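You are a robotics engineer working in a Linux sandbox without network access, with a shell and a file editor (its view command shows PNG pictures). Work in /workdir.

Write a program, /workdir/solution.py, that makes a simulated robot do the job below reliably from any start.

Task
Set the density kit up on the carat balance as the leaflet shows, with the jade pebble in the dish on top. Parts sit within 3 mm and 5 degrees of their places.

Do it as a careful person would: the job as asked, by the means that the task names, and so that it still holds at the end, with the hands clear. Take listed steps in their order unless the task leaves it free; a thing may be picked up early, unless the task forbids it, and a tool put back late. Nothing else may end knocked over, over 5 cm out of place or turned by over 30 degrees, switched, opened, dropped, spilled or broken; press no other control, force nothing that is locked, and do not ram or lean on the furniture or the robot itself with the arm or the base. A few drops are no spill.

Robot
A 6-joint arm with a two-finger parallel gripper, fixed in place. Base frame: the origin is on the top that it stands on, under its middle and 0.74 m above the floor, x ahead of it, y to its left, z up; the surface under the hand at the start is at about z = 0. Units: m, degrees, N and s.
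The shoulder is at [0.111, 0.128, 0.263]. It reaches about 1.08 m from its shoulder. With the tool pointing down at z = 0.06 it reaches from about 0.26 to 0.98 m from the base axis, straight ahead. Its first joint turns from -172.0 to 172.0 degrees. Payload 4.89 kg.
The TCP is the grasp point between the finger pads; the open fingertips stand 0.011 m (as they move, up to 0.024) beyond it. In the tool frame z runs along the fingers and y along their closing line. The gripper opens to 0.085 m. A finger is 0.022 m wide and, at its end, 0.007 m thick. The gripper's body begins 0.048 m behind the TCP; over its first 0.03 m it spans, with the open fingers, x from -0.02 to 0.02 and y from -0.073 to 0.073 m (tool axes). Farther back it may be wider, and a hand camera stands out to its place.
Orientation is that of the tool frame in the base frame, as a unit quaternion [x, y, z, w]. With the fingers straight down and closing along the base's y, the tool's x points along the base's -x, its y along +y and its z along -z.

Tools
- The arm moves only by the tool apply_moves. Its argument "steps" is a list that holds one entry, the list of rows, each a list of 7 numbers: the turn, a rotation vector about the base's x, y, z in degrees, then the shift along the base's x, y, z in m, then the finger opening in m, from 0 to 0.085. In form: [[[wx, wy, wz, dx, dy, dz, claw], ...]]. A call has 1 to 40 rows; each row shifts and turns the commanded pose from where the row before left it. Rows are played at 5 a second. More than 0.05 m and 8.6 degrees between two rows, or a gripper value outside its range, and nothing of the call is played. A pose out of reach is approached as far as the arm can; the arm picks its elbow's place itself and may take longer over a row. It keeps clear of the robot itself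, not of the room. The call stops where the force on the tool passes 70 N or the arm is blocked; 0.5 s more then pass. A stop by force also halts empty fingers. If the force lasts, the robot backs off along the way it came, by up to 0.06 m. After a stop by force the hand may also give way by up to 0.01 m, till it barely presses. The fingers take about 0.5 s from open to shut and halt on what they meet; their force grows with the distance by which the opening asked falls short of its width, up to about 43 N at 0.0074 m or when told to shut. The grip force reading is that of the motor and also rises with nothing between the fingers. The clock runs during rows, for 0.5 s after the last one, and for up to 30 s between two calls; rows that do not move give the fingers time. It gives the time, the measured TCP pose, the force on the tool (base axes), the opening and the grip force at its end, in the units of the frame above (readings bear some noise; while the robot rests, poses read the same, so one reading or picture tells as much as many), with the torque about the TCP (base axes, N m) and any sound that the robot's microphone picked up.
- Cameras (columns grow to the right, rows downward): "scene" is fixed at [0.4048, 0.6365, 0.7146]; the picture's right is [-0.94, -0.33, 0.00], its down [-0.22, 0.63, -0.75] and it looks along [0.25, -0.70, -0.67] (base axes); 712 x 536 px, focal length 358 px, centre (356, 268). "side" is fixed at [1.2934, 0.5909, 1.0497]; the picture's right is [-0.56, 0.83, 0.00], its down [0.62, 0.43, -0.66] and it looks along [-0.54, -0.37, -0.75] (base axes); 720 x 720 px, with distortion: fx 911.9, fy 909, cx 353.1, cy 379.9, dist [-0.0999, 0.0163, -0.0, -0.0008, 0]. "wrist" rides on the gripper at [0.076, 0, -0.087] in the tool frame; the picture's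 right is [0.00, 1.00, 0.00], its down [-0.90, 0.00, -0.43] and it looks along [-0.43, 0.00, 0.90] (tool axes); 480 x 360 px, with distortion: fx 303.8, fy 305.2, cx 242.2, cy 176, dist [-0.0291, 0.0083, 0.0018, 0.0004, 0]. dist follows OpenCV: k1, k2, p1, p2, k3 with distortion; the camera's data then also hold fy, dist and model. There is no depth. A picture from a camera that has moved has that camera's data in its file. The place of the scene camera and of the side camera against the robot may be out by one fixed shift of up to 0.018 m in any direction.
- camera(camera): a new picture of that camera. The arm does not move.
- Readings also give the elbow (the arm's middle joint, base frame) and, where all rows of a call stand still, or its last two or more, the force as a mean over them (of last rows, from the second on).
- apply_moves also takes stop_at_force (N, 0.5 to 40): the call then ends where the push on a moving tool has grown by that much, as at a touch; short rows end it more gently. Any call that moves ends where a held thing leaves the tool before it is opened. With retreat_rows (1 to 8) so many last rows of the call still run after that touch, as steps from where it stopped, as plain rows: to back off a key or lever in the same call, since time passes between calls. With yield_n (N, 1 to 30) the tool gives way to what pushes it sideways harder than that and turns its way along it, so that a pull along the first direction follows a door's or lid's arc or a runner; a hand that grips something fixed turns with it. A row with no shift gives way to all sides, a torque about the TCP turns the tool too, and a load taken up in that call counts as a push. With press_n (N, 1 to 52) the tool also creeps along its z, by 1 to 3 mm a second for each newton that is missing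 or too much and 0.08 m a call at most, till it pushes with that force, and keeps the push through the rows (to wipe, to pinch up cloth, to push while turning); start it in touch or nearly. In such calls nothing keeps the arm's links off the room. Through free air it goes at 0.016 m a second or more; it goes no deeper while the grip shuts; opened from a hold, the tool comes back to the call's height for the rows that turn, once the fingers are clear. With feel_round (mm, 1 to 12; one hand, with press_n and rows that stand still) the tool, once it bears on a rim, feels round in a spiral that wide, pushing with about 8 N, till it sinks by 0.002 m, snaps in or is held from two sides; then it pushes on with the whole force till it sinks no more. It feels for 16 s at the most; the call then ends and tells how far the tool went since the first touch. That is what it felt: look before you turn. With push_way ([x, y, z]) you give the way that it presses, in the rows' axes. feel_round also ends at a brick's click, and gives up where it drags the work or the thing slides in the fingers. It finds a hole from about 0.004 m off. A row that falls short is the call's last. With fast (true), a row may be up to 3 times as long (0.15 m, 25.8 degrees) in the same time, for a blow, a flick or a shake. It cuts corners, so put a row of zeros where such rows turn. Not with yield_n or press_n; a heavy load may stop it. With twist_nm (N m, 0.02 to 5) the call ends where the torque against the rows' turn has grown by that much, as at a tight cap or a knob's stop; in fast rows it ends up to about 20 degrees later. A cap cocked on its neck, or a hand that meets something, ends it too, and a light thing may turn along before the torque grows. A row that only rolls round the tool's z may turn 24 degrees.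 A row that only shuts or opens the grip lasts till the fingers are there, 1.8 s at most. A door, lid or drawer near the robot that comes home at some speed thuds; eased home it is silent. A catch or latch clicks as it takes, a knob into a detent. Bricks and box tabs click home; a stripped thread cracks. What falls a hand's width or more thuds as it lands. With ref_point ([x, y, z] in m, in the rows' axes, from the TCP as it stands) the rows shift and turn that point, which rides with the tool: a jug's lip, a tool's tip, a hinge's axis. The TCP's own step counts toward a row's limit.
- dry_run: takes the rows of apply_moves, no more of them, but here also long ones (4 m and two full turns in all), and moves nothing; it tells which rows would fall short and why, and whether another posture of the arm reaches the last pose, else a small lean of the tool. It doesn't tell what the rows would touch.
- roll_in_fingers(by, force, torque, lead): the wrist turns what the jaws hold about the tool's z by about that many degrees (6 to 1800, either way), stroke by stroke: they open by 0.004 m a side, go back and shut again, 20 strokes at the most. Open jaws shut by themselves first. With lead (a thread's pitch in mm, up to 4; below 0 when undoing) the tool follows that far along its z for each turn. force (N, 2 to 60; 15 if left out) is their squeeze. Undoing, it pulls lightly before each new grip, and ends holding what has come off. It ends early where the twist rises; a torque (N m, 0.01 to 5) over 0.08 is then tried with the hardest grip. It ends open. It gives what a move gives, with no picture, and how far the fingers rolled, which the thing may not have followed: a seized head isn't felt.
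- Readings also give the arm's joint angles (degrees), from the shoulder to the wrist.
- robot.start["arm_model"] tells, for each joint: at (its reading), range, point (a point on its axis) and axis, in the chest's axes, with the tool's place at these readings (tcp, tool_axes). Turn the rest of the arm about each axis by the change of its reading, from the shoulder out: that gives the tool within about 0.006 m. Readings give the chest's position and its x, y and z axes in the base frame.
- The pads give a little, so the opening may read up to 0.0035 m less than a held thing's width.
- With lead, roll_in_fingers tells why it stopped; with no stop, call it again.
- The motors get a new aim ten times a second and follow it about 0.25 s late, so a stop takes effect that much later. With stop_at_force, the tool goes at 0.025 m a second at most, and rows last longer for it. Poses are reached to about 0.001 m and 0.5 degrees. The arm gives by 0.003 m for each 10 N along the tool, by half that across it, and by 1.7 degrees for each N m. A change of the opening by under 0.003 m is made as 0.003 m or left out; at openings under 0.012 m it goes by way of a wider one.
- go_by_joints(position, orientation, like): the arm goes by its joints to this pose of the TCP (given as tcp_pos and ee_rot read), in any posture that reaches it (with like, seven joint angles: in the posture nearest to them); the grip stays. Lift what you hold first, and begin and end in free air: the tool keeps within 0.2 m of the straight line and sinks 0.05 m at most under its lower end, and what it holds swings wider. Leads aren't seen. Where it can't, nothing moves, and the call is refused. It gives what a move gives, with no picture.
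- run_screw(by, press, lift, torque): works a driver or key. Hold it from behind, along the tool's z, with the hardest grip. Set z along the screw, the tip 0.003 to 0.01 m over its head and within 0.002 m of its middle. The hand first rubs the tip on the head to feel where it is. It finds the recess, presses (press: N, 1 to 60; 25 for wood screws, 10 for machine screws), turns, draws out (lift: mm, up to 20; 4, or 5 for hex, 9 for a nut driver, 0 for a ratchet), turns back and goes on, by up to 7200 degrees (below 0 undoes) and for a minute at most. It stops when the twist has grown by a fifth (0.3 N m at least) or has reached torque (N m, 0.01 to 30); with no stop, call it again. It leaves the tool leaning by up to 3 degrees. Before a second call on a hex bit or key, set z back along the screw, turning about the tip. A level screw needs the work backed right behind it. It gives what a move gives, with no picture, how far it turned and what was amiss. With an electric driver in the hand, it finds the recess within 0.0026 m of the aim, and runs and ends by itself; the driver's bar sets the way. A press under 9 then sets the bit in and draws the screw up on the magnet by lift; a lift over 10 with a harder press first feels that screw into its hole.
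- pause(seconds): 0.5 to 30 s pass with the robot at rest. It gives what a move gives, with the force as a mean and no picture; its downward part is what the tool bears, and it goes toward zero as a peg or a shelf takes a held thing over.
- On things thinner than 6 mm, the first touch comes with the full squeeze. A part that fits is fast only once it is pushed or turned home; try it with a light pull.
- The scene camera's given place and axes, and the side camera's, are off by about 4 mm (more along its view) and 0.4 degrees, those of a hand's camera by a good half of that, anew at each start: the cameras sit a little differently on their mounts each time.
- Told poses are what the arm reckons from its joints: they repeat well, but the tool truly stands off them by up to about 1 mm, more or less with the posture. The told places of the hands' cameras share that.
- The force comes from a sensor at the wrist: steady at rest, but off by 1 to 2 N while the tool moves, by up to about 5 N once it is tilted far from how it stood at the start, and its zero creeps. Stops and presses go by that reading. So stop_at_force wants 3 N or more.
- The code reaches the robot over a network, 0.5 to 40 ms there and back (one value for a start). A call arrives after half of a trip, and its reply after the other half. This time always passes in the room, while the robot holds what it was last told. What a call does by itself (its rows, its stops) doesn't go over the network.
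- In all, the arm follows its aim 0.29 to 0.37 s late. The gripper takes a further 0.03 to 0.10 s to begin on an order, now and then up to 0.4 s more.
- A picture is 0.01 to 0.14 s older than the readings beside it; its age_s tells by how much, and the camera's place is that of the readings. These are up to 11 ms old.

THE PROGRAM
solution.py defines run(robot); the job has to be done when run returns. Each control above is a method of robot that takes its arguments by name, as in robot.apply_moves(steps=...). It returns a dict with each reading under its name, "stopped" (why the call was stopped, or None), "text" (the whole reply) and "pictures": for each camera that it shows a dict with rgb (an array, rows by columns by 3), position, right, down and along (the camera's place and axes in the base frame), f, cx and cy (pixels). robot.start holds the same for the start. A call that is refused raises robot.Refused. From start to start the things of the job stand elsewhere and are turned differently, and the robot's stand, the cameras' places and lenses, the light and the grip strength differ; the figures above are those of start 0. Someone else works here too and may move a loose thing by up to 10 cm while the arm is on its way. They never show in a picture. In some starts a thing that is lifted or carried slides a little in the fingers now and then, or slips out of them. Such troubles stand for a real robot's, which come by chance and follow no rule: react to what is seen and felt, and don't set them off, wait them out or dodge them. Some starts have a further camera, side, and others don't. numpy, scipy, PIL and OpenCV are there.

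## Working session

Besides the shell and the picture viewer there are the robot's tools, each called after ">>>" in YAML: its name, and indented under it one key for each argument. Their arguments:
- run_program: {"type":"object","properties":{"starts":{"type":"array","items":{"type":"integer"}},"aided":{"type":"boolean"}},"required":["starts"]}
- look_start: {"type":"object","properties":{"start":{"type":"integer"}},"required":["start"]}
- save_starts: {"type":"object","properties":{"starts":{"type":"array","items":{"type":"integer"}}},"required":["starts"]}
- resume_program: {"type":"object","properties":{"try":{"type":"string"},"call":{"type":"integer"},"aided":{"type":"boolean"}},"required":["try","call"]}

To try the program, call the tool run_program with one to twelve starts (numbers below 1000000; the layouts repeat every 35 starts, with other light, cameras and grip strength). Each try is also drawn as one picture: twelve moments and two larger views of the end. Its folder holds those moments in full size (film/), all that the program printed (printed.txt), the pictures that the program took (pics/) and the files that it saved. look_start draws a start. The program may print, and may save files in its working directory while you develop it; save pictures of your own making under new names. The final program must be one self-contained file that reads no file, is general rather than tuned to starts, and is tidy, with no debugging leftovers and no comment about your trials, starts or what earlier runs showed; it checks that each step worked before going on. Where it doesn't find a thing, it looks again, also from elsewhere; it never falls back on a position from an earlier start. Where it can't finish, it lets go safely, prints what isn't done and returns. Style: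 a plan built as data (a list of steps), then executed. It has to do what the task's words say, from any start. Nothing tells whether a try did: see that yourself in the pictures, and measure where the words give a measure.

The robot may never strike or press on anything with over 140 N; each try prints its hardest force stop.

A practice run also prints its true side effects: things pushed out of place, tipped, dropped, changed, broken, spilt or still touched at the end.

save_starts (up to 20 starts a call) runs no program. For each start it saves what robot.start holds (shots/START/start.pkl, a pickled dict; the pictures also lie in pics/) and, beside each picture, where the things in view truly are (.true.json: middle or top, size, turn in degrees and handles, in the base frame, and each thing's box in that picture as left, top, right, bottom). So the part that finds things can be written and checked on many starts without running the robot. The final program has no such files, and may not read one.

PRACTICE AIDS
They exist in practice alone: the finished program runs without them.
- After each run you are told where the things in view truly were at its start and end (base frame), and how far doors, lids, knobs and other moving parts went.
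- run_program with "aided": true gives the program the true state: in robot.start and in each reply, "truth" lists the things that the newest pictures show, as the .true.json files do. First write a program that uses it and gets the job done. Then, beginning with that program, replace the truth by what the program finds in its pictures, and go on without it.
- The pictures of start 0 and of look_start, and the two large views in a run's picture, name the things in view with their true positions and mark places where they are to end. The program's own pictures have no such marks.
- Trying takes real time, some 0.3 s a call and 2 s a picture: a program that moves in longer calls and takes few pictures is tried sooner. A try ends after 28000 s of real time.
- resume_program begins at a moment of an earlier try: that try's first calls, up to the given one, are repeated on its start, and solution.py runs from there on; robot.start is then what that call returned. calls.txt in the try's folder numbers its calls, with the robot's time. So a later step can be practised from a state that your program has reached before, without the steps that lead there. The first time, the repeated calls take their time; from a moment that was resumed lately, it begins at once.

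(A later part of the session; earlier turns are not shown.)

```bash
cd /workdir && cat src/i_pick.py src/i_ride.py
```

```text
# ---------------------------------------------------------------- choosing a grip

DEAD_END = 100.0


@dataclass
class Move:
    """A grip, and the pose to take the part to."""
    cost: float
    grip: Grip
    target: np.ndarray
    to_seat: bool = False


def backed(tool):
    """The tool pose drawn back along the fingers."""
    return tool @ pose((0, 0, -0.04))


def way_in(name, T, tool):
    """Tool poses from above the part at T down to this one; the last stretch runs along the fingers."""
    back = backed(tool)
    top = shifted(back, UP * max(heights(SHAPES[name].balls, T)[1] + 0.04 - back[2, 3], 0.005))
    return line(top, back) + line(back, tool)[1:]


def lean_cost(grip, T):
    """What the tool's lean speaks against this grip on a part at T; inf if it is too much or the table is in the way."""
    tool = T @ grip.pose
    lean = np.arccos(np.clip(-tool[2, 2], -1, 1))
    if lean > 66 * DEG or abs(tool[2, 1]) > 0.65 or heights(grip.hand, tool)[0] < 0.001:
        return np.inf
    return (lean / (25 * DEG)) ** 2 + 20 * tool[2, 1] ** 2


def grips_for(step, T):
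    """The grips that the part at T and the table leave room for, with the tool's lean counted in their cost."""
    grips = [dataclasses.replace(grip, cost=grip.cost + lean_cost(grip, T)) for grip in grips_on(step, T)]
    return [grip for grip in grips if np.isfinite(grip.cost)
            and SHAPES[step.part].gap(moved_balls(hand_balls(grip.width + 0.004), grip.pose)) > -0.0015]


def free_twist(name, grip):
    """How a part is turned on its target: a round one till the jaws close along x, the pebble till the tool is upright."""
    if name == PEBBLE:
        return pose(SHAPES[name].middle, rotvec(TOOL_DOWN @ inverse(grip.pose))) @ pose(-SHAPES[name].middle)
    return flat(yaw=0 if SHAPES[name].period else -np.arctan2(grip.pose[1, 1], grip.pose[0, 1]))


def stopovers(name, T):
    """The ways to lay the part down that bring it nearer to upright than it is at T, the nearest first."""
    shape = SHAPES[name]
    return sorted((lie for lie in shape.lies + shape.tips if tilt_of(lie) < tilt_of(T) - 15 * DEG), key=tilt_of)


def as_it_lies(name, T):
    """The way to lay the part down that is nearest to how it is at T."""
    shape = SHAPES[name]
    same = [lie for lie in shape.lies if abs(tilt_of(lie) - tilt_of(T)) < 15 * DEG
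            and (not shape.period or np.abs(lie[2, :3]) @ np.abs(T[2, :3]) > np.cos(15 * DEG))]
    return same[0] if same else shape.laid(T if shape.period else pose(turn=(tilt_of(T), 0, 0)))


class Picker(Finder):
    """Chooses grips and places that leave room for the hand and the arm."""

    def rise(self, name, T):
        """How far the part at T has to go up to be above the things near it."""
        near = np.vstack([moved_balls(SHAPES[other].balls, P) for other, P in self.places.items() if other not in (name, LEAFLET)])
        near = near[np.linalg.norm(near[:, :2] - carry(T, SHAPES[name].middle)[:2], axis=1) < 0.16]
        return max((near[:, 2] + near[:, 3]).max(initial=0) + 0.02 - heights(SHAPES[name].balls, T)[0], 0.03)

    def room_cost(self, name, T, grip, solids):
        """What speaks against this grip on the part at T, on the way in and straight up with it; inf if it can't be had."""
        tool = T @ grip.pose
        way, rise = way_in(name, T, tool)[::-2], UP * self.rise(name, T)
        poses = np.array(way + line(tool, shifted(tool, rise), 0.015) + line(way[-1], shifted(backed(tool), 0.5 * rise), 0.015))
        joints, fine, links, _ = self.arm.solve(poses)
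        if not fine[poses[:, 2, 3] < max(way[-1][2, 3], tool[2, 3] + 0.05) + MM].all() or heights(links[0], np.eye(4))[0] < 0.015:
            return np.inf
        poses, joints, cramped = poses[fine], joints[fine], 2 * (not fine.all())
        hand = np.vstack([moved_balls(hand_balls(grip.opening), inverse(T) @ step) for step in way])
        if SHAPES[name].gap(hand) < 0.0015 or (gap := self.arm.clearance(poses, grip.hand, solids).min()) < 0.0015:
            return np.inf
        stretch = max(0.0, 1 - joints[:, 2].min() / (35 * DEG))
        roll = max(0.0, np.abs(joints[:, 5]).max() / PI - 0.8)
        failures = sum(np.linalg.norm((tool - old)[:2, 3]) < 0.06 and apart(tool, old)[1] < 20 * DEG for old in self.balked)
        return 1.5 * max(0.0, 1 - gap / 0.015) + 2 * stretch + cramped + roll + 1.5 * failures

    def choose(self, name, T, grips, targets):
        """The best move by one of the grips that takes the part from T to one of the targets; else None."""
        options = []
        for grip in grips:
            twist = free_twist(name, grip)
            ends = [(cost, target @ twist) for target in targets if np.isfinite(cost := lean_cost(grip, target @ twist))]
            if ends:
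                rolls = self.arm.solve(np.array([T] + [end for _, end in ends]) @ grip.pose)[0][:, 5]
                for (cost, end), roll in zip(ends, rolls[1:]):
                    from_behind = max(0.0, -self.bench[:3, 1] @ end[:3, :3] @ (grip.pose[:3, 3] - SHAPES[name].middle))
                    options.append(Move(grip.cost + cost + 0.1 * abs(roll - rolls[0]) + 10 * from_behind, grip, end))
        solids, best, known = Solids(self.solids([name])), Move(np.inf, None, None), {}
        for move in sorted(options, key=lambda move: move.cost):
            if move.cost > best.cost - 0.1:
                break
            if move.grip.room_cost is None:
                move.grip.room_cost = self.room_cost(name, T, move.grip, solids)
            move.cost += move.grip.room_cost
            if move.cost < best.cost - 0.1:
                key = (*np.round(move.target @ move.grip.pose, 4).flat, move.grip.opening)
                if key not in known:
                    known[key] = self.room_cost(name, move.target, move.grip, solids)
                move.cost += known[key]
                best = min(best, move, key=lambda move: move.cost)
        return best if best.grip else None

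    def seats(self, step):
        """The poses in which the part may be let go over its seat."""
        turns = np.arange(0, 2 * PI - 1e-6, SHAPES[step.part].period or 15 * DEG)
        return [self.places[step.onto] @ flat(z=step.height + step.drop, yaw=turn) for turn in turns]

    def free_spots(self, name, near, lie):
        """Spots clear of the rest, in easy reach and near this point: for each the poses of a part that lies as given."""
        grid = np.array([(u, v, 0.02) for u in np.arange(-0.42, 0.43, 0.03) for v in np.arange(-0.12, 0.16, 0.03)])
        grid = carry(self.bench, grid)
        plate, half, _ = PLATE
        room = Solids([(plate, half + 0.1 * UP, False)] + self.things([name])).distance(grid)
        strain = np.maximum(np.abs(np.linalg.norm(grid[:, :2], axis=1) - 0.57) - 0.2, 0)
        worth = np.minimum(room, 0.11) - 0.05 * np.linalg.norm((grid - near)[:, :2], axis=1) - 0.3 * strain
        need = np.linalg.norm(carry(lie, SHAPES[name].edges[:, :3])[:, :2], axis=1).max() + 0.015
        spots = []
        for index in np.argsort(-worth):
            if room[index] > max(need, 0.06) and len(spots) < 5 and all(np.linalg.norm(grid[index] - s) > 0.08 for s in spots):
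                spots.append(grid[index])
        lies = [lie] if tilt_of(lie) < 0.01 else [lie, SHAPES[name].laid(lie @ flat(yaw=PI))]
        return [[flat(*spot[:2], 0, turn) @ one for one in lies for turn in np.arange(12) * PI / 6] for spot in spots]

    def next_move(self, step, T, ahead=True, may_seat=True):
        """The move for the part at T: to its seat, else to a stop on the table; None if no grip serves.

        A stop is chosen, looking one move ahead, so that the part can be brought on from there.
        """
        name, grips = step.part, grips_for(step, T)
        move = may_seat and self.choose(name, T, grips, self.seats(step))
        if move:
            return dataclasses.replace(move, to_seat=True)
        for lie in stopovers(name, T) + [as_it_lies(name, T)] * ahead:
            moves = []
            for poses in self.free_spots(name, T[:3, 3], lie):
                if not ahead and (move := self.choose(name, T, grips, poses)):
                    return move
                for alike in [poses[turn::12] for turn in range(12)] * ahead:
                    if move := self.choose(name, T, grips, alike):
                        onward = self.next_move(step, move.target, ahead=False)
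                        moves.append(dataclasses.replace(move, cost=move.cost + (onward.cost if onward else DEAD_END)))
                if any(move.cost < DEAD_END for move in moves):
                    break
            if moves:
                return min(moves, key=lambda move: move.cost)
        return None


# ---------------------------------------------------------------- carrying

class Relief:
    """A map of how high the things on the table stand."""

    def __init__(self, balls, cell=0.002):
        self.corner, self.cell = balls[:, :2].min(0) - 0.1, cell
        self.map = np.full(self._cells(balls[:, :2].max(0) + 0.1)[::-1], 0.005, np.float32)
        for ball in balls[np.argsort(balls[:, 2] + balls[:, 3])]:
            cv2.circle(self.map, self._cells(ball[:2]).tolist(), round(ball[3] / cell), ball[2] + ball[3], -1)

    def _cells(self, points):
        return np.round((points - self.corner) / self.cell).astype(int)

    def lowest(self, Ts, balls):
        """The tool poses, moved up or down till these tool balls just clear the things."""
        centres, out = balls_at(Ts, balls), Ts.copy()
        cells = np.clip(self._cells(centres[..., :2]), 0, np.array(self.map.shape[::-1]) - 1)
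        reach, under = np.ceil(balls[:, 3] / self.cell).astype(int), np.zeros(cells.shape[:2])
        for size in np.unique(reach).tolist():
            wide = cv2.dilate(self.map, cv2.getStructuringElement(cv2.MORPH_ELLIPSE, (2 * size + 1,) * 2))
            under[:, reach == size] = wide[cells[:, reach == size, 1], cells[:, reach == size, 0]]
        out[:, 2, 3] += (under + balls[:, 3] - centres[..., 2]).max(1)
        return out


def grown(balls, by):
    return balls + (0, 0, 0, by)


def cheapest_way(points, risk, start, goal):
    """The cells of a grid from start to goal along which length times risk adds up to the least; else None."""
    queue, reached = [(0.0, start, [])], set()
    while queue:
        cost, cell, trail = heapq.heappop(queue)
        if cell == goal:
            return trail + [cell]
        if cell not in reached:
            reached.add(cell)
            for near in itertools.product(*(range(max(at - 1, 0), min(at + 2, size)) for at, size in zip(cell, risk.shape))):
                if near not in reached and np.isfinite(risk[near] + risk[cell]):
                    length = np.linalg.norm(points[near] - points[cell]) + MM
                    heapq.heappush(queue, (cost + length * (risk[near] + risk[cell]), near, trail + [cell]))
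    return None


def over_hills(path, slope=1.5):
    """The path raised where needed, so that it climbs and sinks by this slope at most, and a little early."""
    along = np.cumsum([0] + [np.linalg.norm((B - A)[:2, 3]) + 0.08 * apart(A, B)[1] for A, B in zip(path, path[1:])])
    out = path.copy()
    out[:, 2, 3] = (path[:, 2, 3] - slope * np.maximum(np.abs(along - along[:, None]) - 0.008, 0)).max(1)
    return out


class Carrier(Picker):
    """Carries a part low over the table and away from its edges, so that no harm comes of a fall."""

    def gate(self, B, relief, balls):
        """The lowest pose over the relief from which a straight move, down or between the frame's posts, leads to B."""
        offsets = [(0, 0, 0)] + [(0, side * far, 0) for side in SIDES for far in (0.035, 0.07)]
        offsets = np.array(offsets) @ self.places[BALANCE][:3, :3].T * (1, 1, 0)
        gates = relief.lowest(np.array([shifted(B, offset) for offset in offsets]), balls)
        gates[:, 2, 3] = np.maximum(gates[:, 2, 3], B[2, 3])
        solids = Solids(self.solids())
        for index in np.argsort(gates[:, 2, 3] + 0.5 * np.linalg.norm(offsets, axis=1)):
            if index == 0 or self.arm.clearance(line(gates[index], B), self.balls(), solids).min() > 0.005:
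                return gates[index]

    def lanes(self, A, B):
        """A grid round the way from A to B: its size, the cells of A and B, and a function that gives the cells' tool poses."""
        middle = carry(self.in_hand, SHAPES[self.held].middle)
        start, ahead = carry(A, middle), (carry(B, middle) - carry(A, middle)) * (1, 1, 0)
        count = int(max(np.linalg.norm(ahead) / 0.02, apart(A, B)[1] / (8 * DEG), 4))
        turns = self.arm.turned(A, B, np.linspace(0, 1, 201))

        def poses(cells):
            share, aside = (cells[:, :1] - 4) / count, (cells[:, 1:] - 10) * 0.02
            Ts = np.tile(np.eye(4), (len(cells), 1, 1))
            Ts[:, :3, :3] = turns[np.round(np.interp(share[:, 0], (0.05, 0.8), (0, 200))).astype(int)]
            Ts[:, :3, 3] = start + share * ahead + aside * np.cross(UP, unit(ahead)) - Ts[:, :3, :3] @ middle
            return Ts

        return (count + 9, 21), (4, 10), (4 + count, 10), poses

    def low_way(self, B):
        """A path round and just over the things, from above the tool's pose to near B; else None."""
        load = moved_balls(SHAPES[self.held].balls, self.in_hand)
        balls = grown(self.balls(), 0.011)
        relief = Relief(np.vstack([grown(moved_balls(SHAPES[name].balls, T), 0 if name in (BALANCE, *self.seated) else 0.013)
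                                   for name, T in self.places.items()]))
        end = self.gate(B, relief, grown(balls, 0.003))
        size, first, last, poses = self.lanes(self.tool, end)
        Ts = relief.lowest(poses(np.indices(size).reshape(2, -1).T), grown(balls, 0.003))
        loads = balls_at(Ts, load)[..., :3]
        inside = (TABLE_HALF - np.abs(carry(inverse(self.bench), loads.mean(1))[:, :2] - TABLE_MIDDLE)).min(1)
        risk = (0.03 + loads[..., 2].min(1)) * (1 + 3 * np.exp(-inside / 0.08))
        back = [box(span(2), (-1, CLUTTER), (0, 0.1), self.bench)] + self.room
        room = self.arm.clearance(Ts, self.balls()[::3], Solids(back + self.things(set(self.places) - {LEAFLET})))
        risk = np.where(room > 0.005, risk + 20 * np.maximum(0.025 - room, 0), np.inf).reshape(size)
        solids = Solids([TABLE] + back + self.things())
        for _ in range(6):
            cells = cheapest_way(loads.mean(1).reshape(*size, 3), risk, first, last)
            if cells is None:
                break
            cells = np.repeat(np.array([first, *cells, last], float), 4, axis=0)
            cells = ndimage.gaussian_filter1d(cells, 2.5, 0, mode='nearest', truncate=2.8)
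            path = relief.lowest(poses(cells), balls)
            path[[0, -1], 2, 3] = np.maximum(path[[0, -1], 2, 3], (self.tool[2, 3], end[2, 3]))
            path = over_hills(path)
            tight = self.arm.clearance(path, self.balls(), solids) < 0.005
            if not tight.any():
                return [*path, end] if self.in_reach(line(self.tool, path[0]) + [*path, end]) else None
            risk[tuple(np.round(cells[tight]).astype(int).T)] = np.inf
        return None

    def carry_over(self, place):
        """Takes the held part to where a straight move leads to this pose: the low way, or else over everything."""
        name, B = self.held, place @ inverse(self.in_hand)
        all_known = not self.lost and len(self.places) == len(SHAPES) - 1
        path = self.low_way(B) if all_known else None
        self.note('way', name, 'high' if path is None else f'low {[round(heights(self.balls(), T)[0] * 1000) for T in path[::-8][::-1]]}')
        if path is None:
            self.ascend(self.overhead(self.tool, self.rise(name, self.tool @ self.in_hand)))
            self.go(self.overhead(B, self.rise(name, place)))
        else:
            self.ascend(path[0])
            self.follow([self.tool, *path], CARRY)
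```

```bash
cd /workdir && cat src/j_job.py; cat src/x_debug.py
```

```text
# ---------------------------------------------------------------- doing the job

AS_GRIPPED = np.array([1.5 * MM, 1.0 * MM, 0.1 * MM, 0.2 * DEG, 0.2 * DEG, 0.25 * DEG])
SAGGING = np.array([1.5 * MM, 0.5 * MM, 0.7 * MM, 0.2 * DEG, 1.0 * DEG, 0.15 * DEG])
SLID = np.array([0.004, 0.001, 0.004, 1.0 * DEG, 5 * DEG, 1.5 * DEG])
BEARER = np.array([MM, MM, 0.1 * MM, 0.03 * DEG, 0.03 * DEG, 0.3 * DEG])


def squared_up(before, planned):
    """A part's pose in the tool frame once the pads have centred it and turned its faces flat against them."""
    off = before @ inverse(planned)
    return pose(off[:3, 3] * (1, 0, 1), rotvec(off) * (0, 1, 0)) @ planned


def next_nudge(misses):
    """The sideways offset from the measured seat that is likeliest to go in.

    misses are the offsets, with their heights, at which the part met a rim. Rims are bevelled: deeper means nearer.
    """
    grid = np.stack(np.meshgrid(*[np.linspace(-3, 3, 31) * MM] * 2), -1)
    belief = np.exp(-0.5 * (grid ** 2).sum(2) / (1.1 * MM) ** 2)
    if misses:
        distance = np.linalg.norm(grid[:, :, None] - np.array(misses)[:, :2], axis=3)
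        unexplained = np.array(misses)[:, 2] - np.minimum(distance, 0.0025)
        belief *= (1 - 0.75 * np.exp(-(distance / (1.1 * MM)) ** 4)).prod(2)
        belief *= np.exp(-0.5 * len(misses) * unexplained.var(2) / (0.8 * MM) ** 2)
    return np.r_[grid.reshape(-1, 2)[np.argmax(ndimage.gaussian_filter(belief, 3))], 0]


class Job(Carrier):
    """Moves the parts one by one."""

    def __init__(self, robot):
        super().__init__(robot)
        self.grasp, self.taken_from, self.held_width, self.anchor = None, np.eye(4), 0.0, np.eye(4)
        self.fallen, self.pushed, self.lag = set(), None, 0.0015

    # ---- taking

    def take(self, step, grip):
        """Grips the part and lifts it a little."""
        name, T = step.part, self.places[step.part]
        way, rise = way_in(name, T, T @ grip.pose), self.rise(name, T)
        self.grip(grip.opening)
        self.go(self.overhead(way[0], rise - (way[0] - way[-1])[2, 3]))
        self.confirm(name)
        self.move(way[0], CARRY)
        T = self.confirm(name)
        way = way_in(name, T, T @ grip.pose)
        self.settle(way[0], tries=1)
        if not self.play(timed(way, NEAR), stop_at_force=5):
            self.balked.append(way[-1])
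            raise Trouble(f'the fingers met something on their way down to the {name}')
        self.settle(T @ grip.pose, tries=2)
        self.grip(grip.width - step.squeeze)
        self.note('gripped', name, None)
        if not -0.006 < self.width - grip.width < 0.006 or self.width < self.claw + 0.0008:
            self.grip(grip.opening)
            self.balked.append(way[-1])
            raise Trouble(f"the jaws didn't close on the {name}")
        self.held, self.grasp, self.held_width, self.taken_from = name, grip, self.width, self.places.pop(name)
        self.in_hand = self.anchor = squared_up(inverse(self.tool) @ T, inverse(grip.pose))
        self.move(shifted(self.tool, UP * 0.015), NEAR / 2)
        self.check_hand()

    def holding(self):
        return self.width > max(self.held_width - 0.004, self.claw + 0.0008)

    def check_hand(self):
        """Makes sure that the part is still in the fingers, and measures how it sits there. Returns the view."""
        if not self.holding():
            raise Trouble(f'the {self.held} is no longer in the fingers')
        view = self.look()
        if self.held != PEBBLE:
            self.measure_in_hand(view)
        return view

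    def measure_in_hand(self, view):
        """The anchor is how the part was gripped. It moves only where the picture clearly shows that the part has slid.

        The bridge is held by one end and sags a little.
        """
        name, near = self.held, copy.copy(view)
        near.tool = np.eye(4)
        others = Solids(placed(self.things(kind='blockers'), inverse(view.tool)))
        sags, slack = ((0, 0.8 * DEG, -0.8 * DEG), SAGGING) if name == BRIDGE else ((0,), AS_GRIPPED)
        found = best_of(measure(name, pose(turn=(0, sag, 0)) @ self.anchor, [near], slack, others) for sag in sags)
        self.note('in hand', name, found)
        if found.support < 0.76:
            slides = np.arange(-0.012, 0.0121, 0.004)
            slid = grope(name, around(self.anchor, slides, (0,), slides + 0.002, np.arange(-12, 13, 6) * DEG), [near], SLID, others)
            self.note('in hand?', name, slid)
            if slid.support > max(found.support + 0.12, 0.52) and slid.merit > found.merit:
                found, self.anchor = slid, slid.pose
                self.note('event', name, 'slid')
        if found.support > 0.4:
            self.in_hand = found.pose

    # ---- putting

    def bring(self, place):
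        """Moves the held part straight to this pose, if the hand has room there."""
        goal = place @ inverse(self.in_hand)
        if self.arm.clearance(line(self.tool, goal), self.grasp.hand, Solids([TABLE] + self.solids())).min() < -0.002:
            raise Trouble(f'the {self.held} has slid so far that the hand has no room')
        self.move(goal, stop_at_force=8)

    def lower(self, place, force=4):
        """Lowers the held part straight down to the height of this pose. False if it touches before."""
        down = place[2, 3] - (self.tool @ self.in_hand)[2, 3]
        return self.play(timed(line(self.tool, shifted(self.tool, UP * down)), CREEP), stop_at_force=force)

    def aim_at(self, step, target):
        """The target, after the held part and the thing that is to bear it have been measured in one picture."""
        view, T = self.check_hand(), self.places[step.onto]
        found = fit(SHAPES[step.onto], T, [view], BEARER, (4, 3, 2, 1.5, 1.5), self.blockers([step.onto]))
        self.note('target', step.onto, found)
        if found.seen > 0.25 and found.support < 0.3:
            raise Trouble(f"the {step.onto} can't be seen in the same place any more")
        return found.pose @ inverse(T) @ target if found.seen > 0.1 and found.support > 0.45 else target

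    def seat(self, step, target):
        """Lowers the held part onto its seat and lets go; where it meets a rim, tries a little to the side."""
        name, misses = step.part, []
        clear, joint = step.entry + 0.003, (0, 0, step.meets)
        self.carry_over(shifted(target, UP * (step.entry + 0.02)))
        self.aim_at(step, target)
        self.bring(shifted(target, UP * (step.entry + 0.02)))
        self.check_hand()
        while len(misses) < 10:
            self.bring(shifted(target, UP * clear))
            aim = self.aim_at(step, target)
            self.settle(shifted(aim, next_nudge(misses) + UP * clear) @ inverse(self.in_hand), carry(self.in_hand, joint))
            self.note('aligned', name, aim)
            for force in (4, 6, 6):
                before = self.tool[2, 3]
                home = self.lower(aim, force)
                self.note('lowered', name, aim)
                height = misfit(name, self.tool @ self.in_hand, aim)[1]
                if home or height < 0.0015 or before - self.tool[2, 3] < 0.0007:
                    break
            self.check_hand()
            sideways, height, angle = misfit(name, self.tool @ self.in_hand, aim)
            if sideways < 0.003 and height < max(0.002, 0.5 * step.entry) and angle < 4 * DEG:
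                return self.release(shifted(aim, -UP * step.drop))
            self.note('event', name, f'not in: {sideways:.4f} {height:.4f} {angle / DEG:.1f}')
            misses.append(carry(self.tool @ self.in_hand, joint) - carry(aim, joint))
            self.move(shifted(self.tool, UP * (clear + 0.001 - min(height, step.entry))), NEAR / 2)
        raise Trouble(f"the {name} doesn't go onto its seat")

    def set_down(self, place):
        """Lays the held part on the table and lets go."""
        self.carry_over(shifted(place, UP * 0.012))
        self.check_hand()
        self.bring(shifted(place, UP * 0.012))
        self.check_hand()
        self.settle(shifted(place, UP * 0.008) @ inverse(self.in_hand), tries=2)
        self.lower(shifted(place, UP * -0.002))
        self.release(place)

    def release(self, T):
        name, self.held = self.held, None
        self.places[name] = T
        self.grip(self.grasp.opening)
        way = way_in(name, T, self.tool)
        self.move(backed(self.tool), NEAR * 0.7)
        self.ascend(self.raised(self.tool, (way[0] - self.tool)[2, 3] + 0.01))
        self.grip(OPEN)

    # ---- with an empty hand

    def reach_for(self, poses, opening, without):
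        """Brings the tool, with the jaws at this opening, to 2 cm behind the one of the poses that suits the arm best."""
        solids, roll = Solids([TABLE] + self.solids([without])), self.arm.solve(self.tool[None])[0][0, 5]
        costs = []
        for T in poses:
            gap = self.arm.clearance(line(T, backed(T)) + line(backed(T), self.overhead(backed(T))), hand_balls(opening), solids).min()
            costs.append(np.inf if gap < 0.001 else 5 * (1 + T[2, 2]) + 0.1 * abs(self.arm.solve(T[None])[0][0, 5] - roll))
        if not np.isfinite(min(costs)):
            raise Unable(f'there is no room to touch the {without}')
        T = poses[np.argmin(costs)]
        self.go(self.overhead(backed(T)))
        self.grip(opening)
        self.confirm(without)
        self.move(backed(T), CARRY)
        self.move(between(T, backed(T), 0.5), stop_at_force=5)
        return T

    def feel_cup(self):
        """The two ends of the clear cup look alike, so the shut fingers feel whether its upper end is the open one."""
        shape, T = SHAPES[CUP], self.places[CUP]
        turned = T @ pose(2 * shape.middle, (PI, 0, 0))
        upright, upside_down = (T, turned) if T[2, 2] > 0 else (turned, T)
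        inside = carry(upright, (0, 0, 0.063))
        poses = [tool_pose(inside, yaw, pitch) @ pose((0, 0, -fingertip(0)))
                 for yaw in np.arange(12) * 30 * DEG for pitch in (0, 20 * DEG, -20 * DEG)]
        goal = self.reach_for(poses, 0.0, CUP)
        is_open = self.play(timed(line(self.tool, goal), 2 * CREEP), stop_at_force=4)
        self.note('event', CUP, f'felt open={is_open} {apart(self.tool, goal)[0]:.4f}')
        self.places[CUP] = upright if is_open else upside_down
        self.move(backed(goal))
        if is_open:
            self.fallen.discard(CUP)

    def pebble_offset(self):
        """How far the pebble lies from the middle of the dish and of the pan."""
        return (self.places[PEBBLE] - (self.places[DISH] + self.places[BALANCE]) / 2)[:3, 3] * (1, 1, 0)

    def centre_pebble(self):
        """The fingers don't fit into the dish. One of them passes just above its rim and pushes the pebble to the middle.

        The pebble rocks back a little after a push; lag makes up for that.
        """
        dish, T, opening, offset = self.places[DISH], self.places[PEBBLE], 0.05, self.pebble_offset()
        if self.pushed is not None:
            self.lag = np.clip(self.lag + 0.7 * offset @ self.pushed, 0, 0.004)
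        self.pushed = unit(offset)
        heading = np.arctan2(offset[1], offset[0])
        radius = np.hypot(*(PEBBLE_RADII * (np.cos(heading - yaw_of(T)), np.sin(heading - yaw_of(T)))))
        start = np.r_[T[:2, 3], heights(SHAPES[DISH].balls, dish)[1] + 0.0018 + fingertip(opening)]
        start += unit(offset) * (radius - opening / 2 + 0.005)
        end = start - offset - unit(offset) * (0.005 + self.lag)
        start = self.reach_for([tool_pose(start, heading + s * PI / 2) for s in SIDES], opening, PEBBLE)
        self.settle(shifted(start, UP * 0.005), tries=2)
        self.move(start, 2 * CREEP, stop_at_force=3)
        self.move(shifted(start, end - start[:3, 3]), CREEP, stop_at_force=3)
        self.move(shifted(self.tool, 0.003 * unit(offset)), 2 * CREEP)
        self.move(backed(self.tool))

    # ---- after a trouble

    def withdraw(self):
        """Takes the tool up till the hand is above all that stands near it, and opens it if it is empty."""
        ends, solids = (backed(self.tool), shifted(self.tool, UP * 0.04)), Solids(self.solids())
        back, up = (self.arm.clearance(line(self.tool, B)[1:], self.balls(), solids).min() for B in ends)
        if not self.held and back > up + MM and up < 0.01:
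            self.move(ends[0])
        near = [heights(SHAPES[name].balls, T)[1] for name, T in self.places.items()
                if name != LEAFLET and np.linalg.norm((T - self.tool)[:2, 3]) < 0.2]
        self.ascend(self.overhead(self.tool, max(near, default=0) + 0.04 - heights(self.balls(), self.tool)[0]))
        if not self.held:
            self.grip(OPEN)

    def free_hand(self):
        """Gets the hand clear, and sets down what it still holds."""
        self.play([], rest=4)
        if self.held and not self.holding():
            self.note('event', self.held, f'slipped {(self.tool @ self.in_hand)[:3, 3].round(3)}')
            self.places[self.held] = flat(*carry(self.tool @ self.in_hand, SHAPES[self.held].middle)[:2])
            self.lost.add(self.held)
            self.fallen.add(self.held)
            self.held = None
        self.withdraw()
        if self.held:
            self.check_hand()
            name, T = self.held, self.tool @ self.in_hand
            grips = [Grip(inverse(self.in_hand), self.grasp.width, self.grasp.opening, 0.0, 0.0)]
            for lie in [*stopovers(name, self.taken_from), as_it_lies(name, self.taken_from), as_it_lies(name, T)]:
                move = self.choose(name, T, grips, sum(self.free_spots(name, self.taken_from[:3, 3], lie), []))
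                if move:
                    return self.set_down(move.target)
            raise Unable(f'there is no room to set the {name} down')

    def let_go(self):
        """Ends with an empty hand that is clear of everything."""
        for _ in range(3):
            with contextlib.suppress(Trouble, Unable, self.robot.Refused):
                return self.free_hand()
        with contextlib.suppress(Trouble, self.robot.Refused):
            if self.held:
                self.play(timed(line(self.tool, shifted(self.tool, -UP * heights(self.balls(), self.tool)[0])), NEAR), stop_at_force=4)
                self.release(self.tool @ self.in_hand)

    # ---- the steps

    def move_part(self, step):
        """Takes the part to its seat (True); if no grip serves for that, to a free spot from where one may (False)."""
        name = step.part
        self.locate(name)
        if name == CUP and name in self.fallen and abs(self.places[CUP][2, 2]) > 0.9:
            self.feel_cup()
        if self.on_seat(step, self.places[name]):
            return True
        move = self.next_move(step, self.places[name], may_seat=name != CUP or name not in self.fallen)
        if move is None:
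            raise Unable(f'there is no room to grip the {name}')
        self.note('chosen' if move.to_seat else 'event', name, move.grip, '' if move.to_seat else f'regrasp {tilt_of(move.target) / DEG:.0f}')
        self.take(step, move.grip)
        if move.to_seat:
            self.seat(step, move.target)
        else:
            self.set_down(move.target)
        return move.to_seat

    def review(self, plan):
        """Looks at the parts seated so far from the top down, and strikes off those that aren't on their seats."""
        while self.seated:
            step = plan[len(self.seated) - 1]
            if self.is_seated(step, self.look_at(step.part, 3)) is not False:
                return
            self.note('event', step.part, 'not seated')
            self.seated.pop()

    def carry_out(self, plan):
        tries, pushes, troubled = collections.Counter(), 0, False
        while troubled or len(self.seated) < len(plan) or (np.linalg.norm(self.pebble_offset()) > 0.0018 and pushes < 7):
            step = plan[min(len(self.seated), len(plan) - 1)]
            tries[step.part] += 1
            if tries[step.part] > 30:
                raise Unable(f"the {step.part} doesn't get onto its seat")
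            try:
                if troubled:
                    self.free_hand()
                    self.review(plan)
                    troubled = False
                elif PEBBLE in self.seated:
                    pushes += 1
                    self.centre_pebble()
                    self.review(plan)
                elif self.move_part(step):
                    self.seated.append(step.part)
                    self.review(plan)
            except Trouble as trouble:
                print(f'{trouble}; trying again')
                self.note('trouble', step.part, '')
                troubled = True

    def inspect(self, plan):
        """The steps that a last look from all round doesn't show as done."""
        views = self.look_round(carry(self.places[BALANCE], (0, 0, 0.13)), 0.3, 4, self.seated)
        return [step for step in plan if self.is_seated(step, views) is False]


def run(robot):
    job = Job(robot)
    try:
        job.survey()
        job.carry_out(PLAN)
        undone = job.inspect(PLAN)
    except (Trouble, Unable, robot.Refused) as reason:
        print(f'Stopped: {reason}.')
        undone = PLAN[len(job.seated):]
    job.let_go()
    for step in undone:
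        print(f'Not done: put {step.words}.')
    if not undone:
        print('The density kit is set up, with the pebble in the dish.')


import pickle, traceback, time
np.set_printoptions(suppress=True, linewidth=170)
LOG = []
_look = Rig.look
def look(self):
    v = _look(self)
    LOG.append(('view', {k: x for k, x in vars(v).items() if k != 'light'}, self.mount.copy(), dict(self.places), self.held, self.in_hand.copy(), self.width))
    return v
Rig.look = look
def short(T): return f'{(T[:3,3]*1000).round(1)} y{yaw_of(T)/DEG:.1f} t{tilt_of(T)/DEG:.1f}'
def diff(A, B): return f'd{((A[:3,3]-B[:3,3])*1000).round(1)} r{(rotvec(A[:3,:3]@B[:3,:3].T)/DEG).round(1)}'
CALLS = [0]
def note(self, what, name, x, *more):
    if what == 'reply':
        self.reply = x; CALLS[0] += 1
        n = sum(e[0] == 'view' for e in LOG)
        open('moves.txt', 'a').write(f"{CALLS[0]+n} n{len(name)} d{(name[:,3:6].sum(0)*1000).round(1)} r{name[:,:3].sum(0).round(1)} c{name[-1,6]:.4f} -> {(self.tool[:3,3]*1000).round(1)} w{x['gripper_width']} F{x['force']} {str(x['stopped'])[:40]}\n")
        return
    n = sum(e[0] == 'view' for e in LOG)
    t = f'[{n-1}|{CALLS[0]+n}] {what} {name} '
    if isinstance(x, Fit):
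        ref = self.anchor if what[:7] == 'in hand' else self.places.get(name)
        t += f's{x.support:.2f} n{x.seen:.1f} c{x.tinted:.1f} ' + (diff(x.pose, ref) if ref is not None and what not in ('seek','seated') else short(x.pose))
    elif isinstance(x, Grip):
        T = self.places[name] @ x.pose
        t += f'at {(x.pose[:3,3]*1000).round()} w{x.width} o{x.opening:.3f} lean {np.arccos(-T[2,2])/DEG:.0f} cost {x.cost:.1f}'
    elif what in ('aligned', 'lowered'):
        t += diff(self.tool @ self.in_hand, x) + f" F{self.reply.get('mean force', self.reply['force'])} {str(self.reply['stopped'])[:18]}"
    elif x is None:
        t += f"w{self.width} claw{self.claw:.4f} f{self.reply['gripper_force']} F{self.reply['force']}"
    else: t += str(x)
    if what == 'calibrate':
        X = inverse(MOUNT) @ self.mount; t += f' mount {(X[:3,3]*1000).round(1)} {(rotvec(X)/DEG).round(2)}'
    t += ' '.join(['', *map(str, more)])
    LOG.append(('note', t, x.pose if isinstance(x, (Fit, Grip)) else x))
    open('notes.txt', 'a').write(t + '\n')
    if what in ('gone', 'event') and 'slid' not in t: print(t[:90])
Rig.note = note
_run = run
def run(robot):
    try: _run(robot)
    except Exception: print(traceback.format_exc()[-600:])
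    pickle.dump(dict(log=LOG, start={k: v for k, v in robot.start.items() if k != 'pictures'}), open('log.pkl', 'wb'))
```

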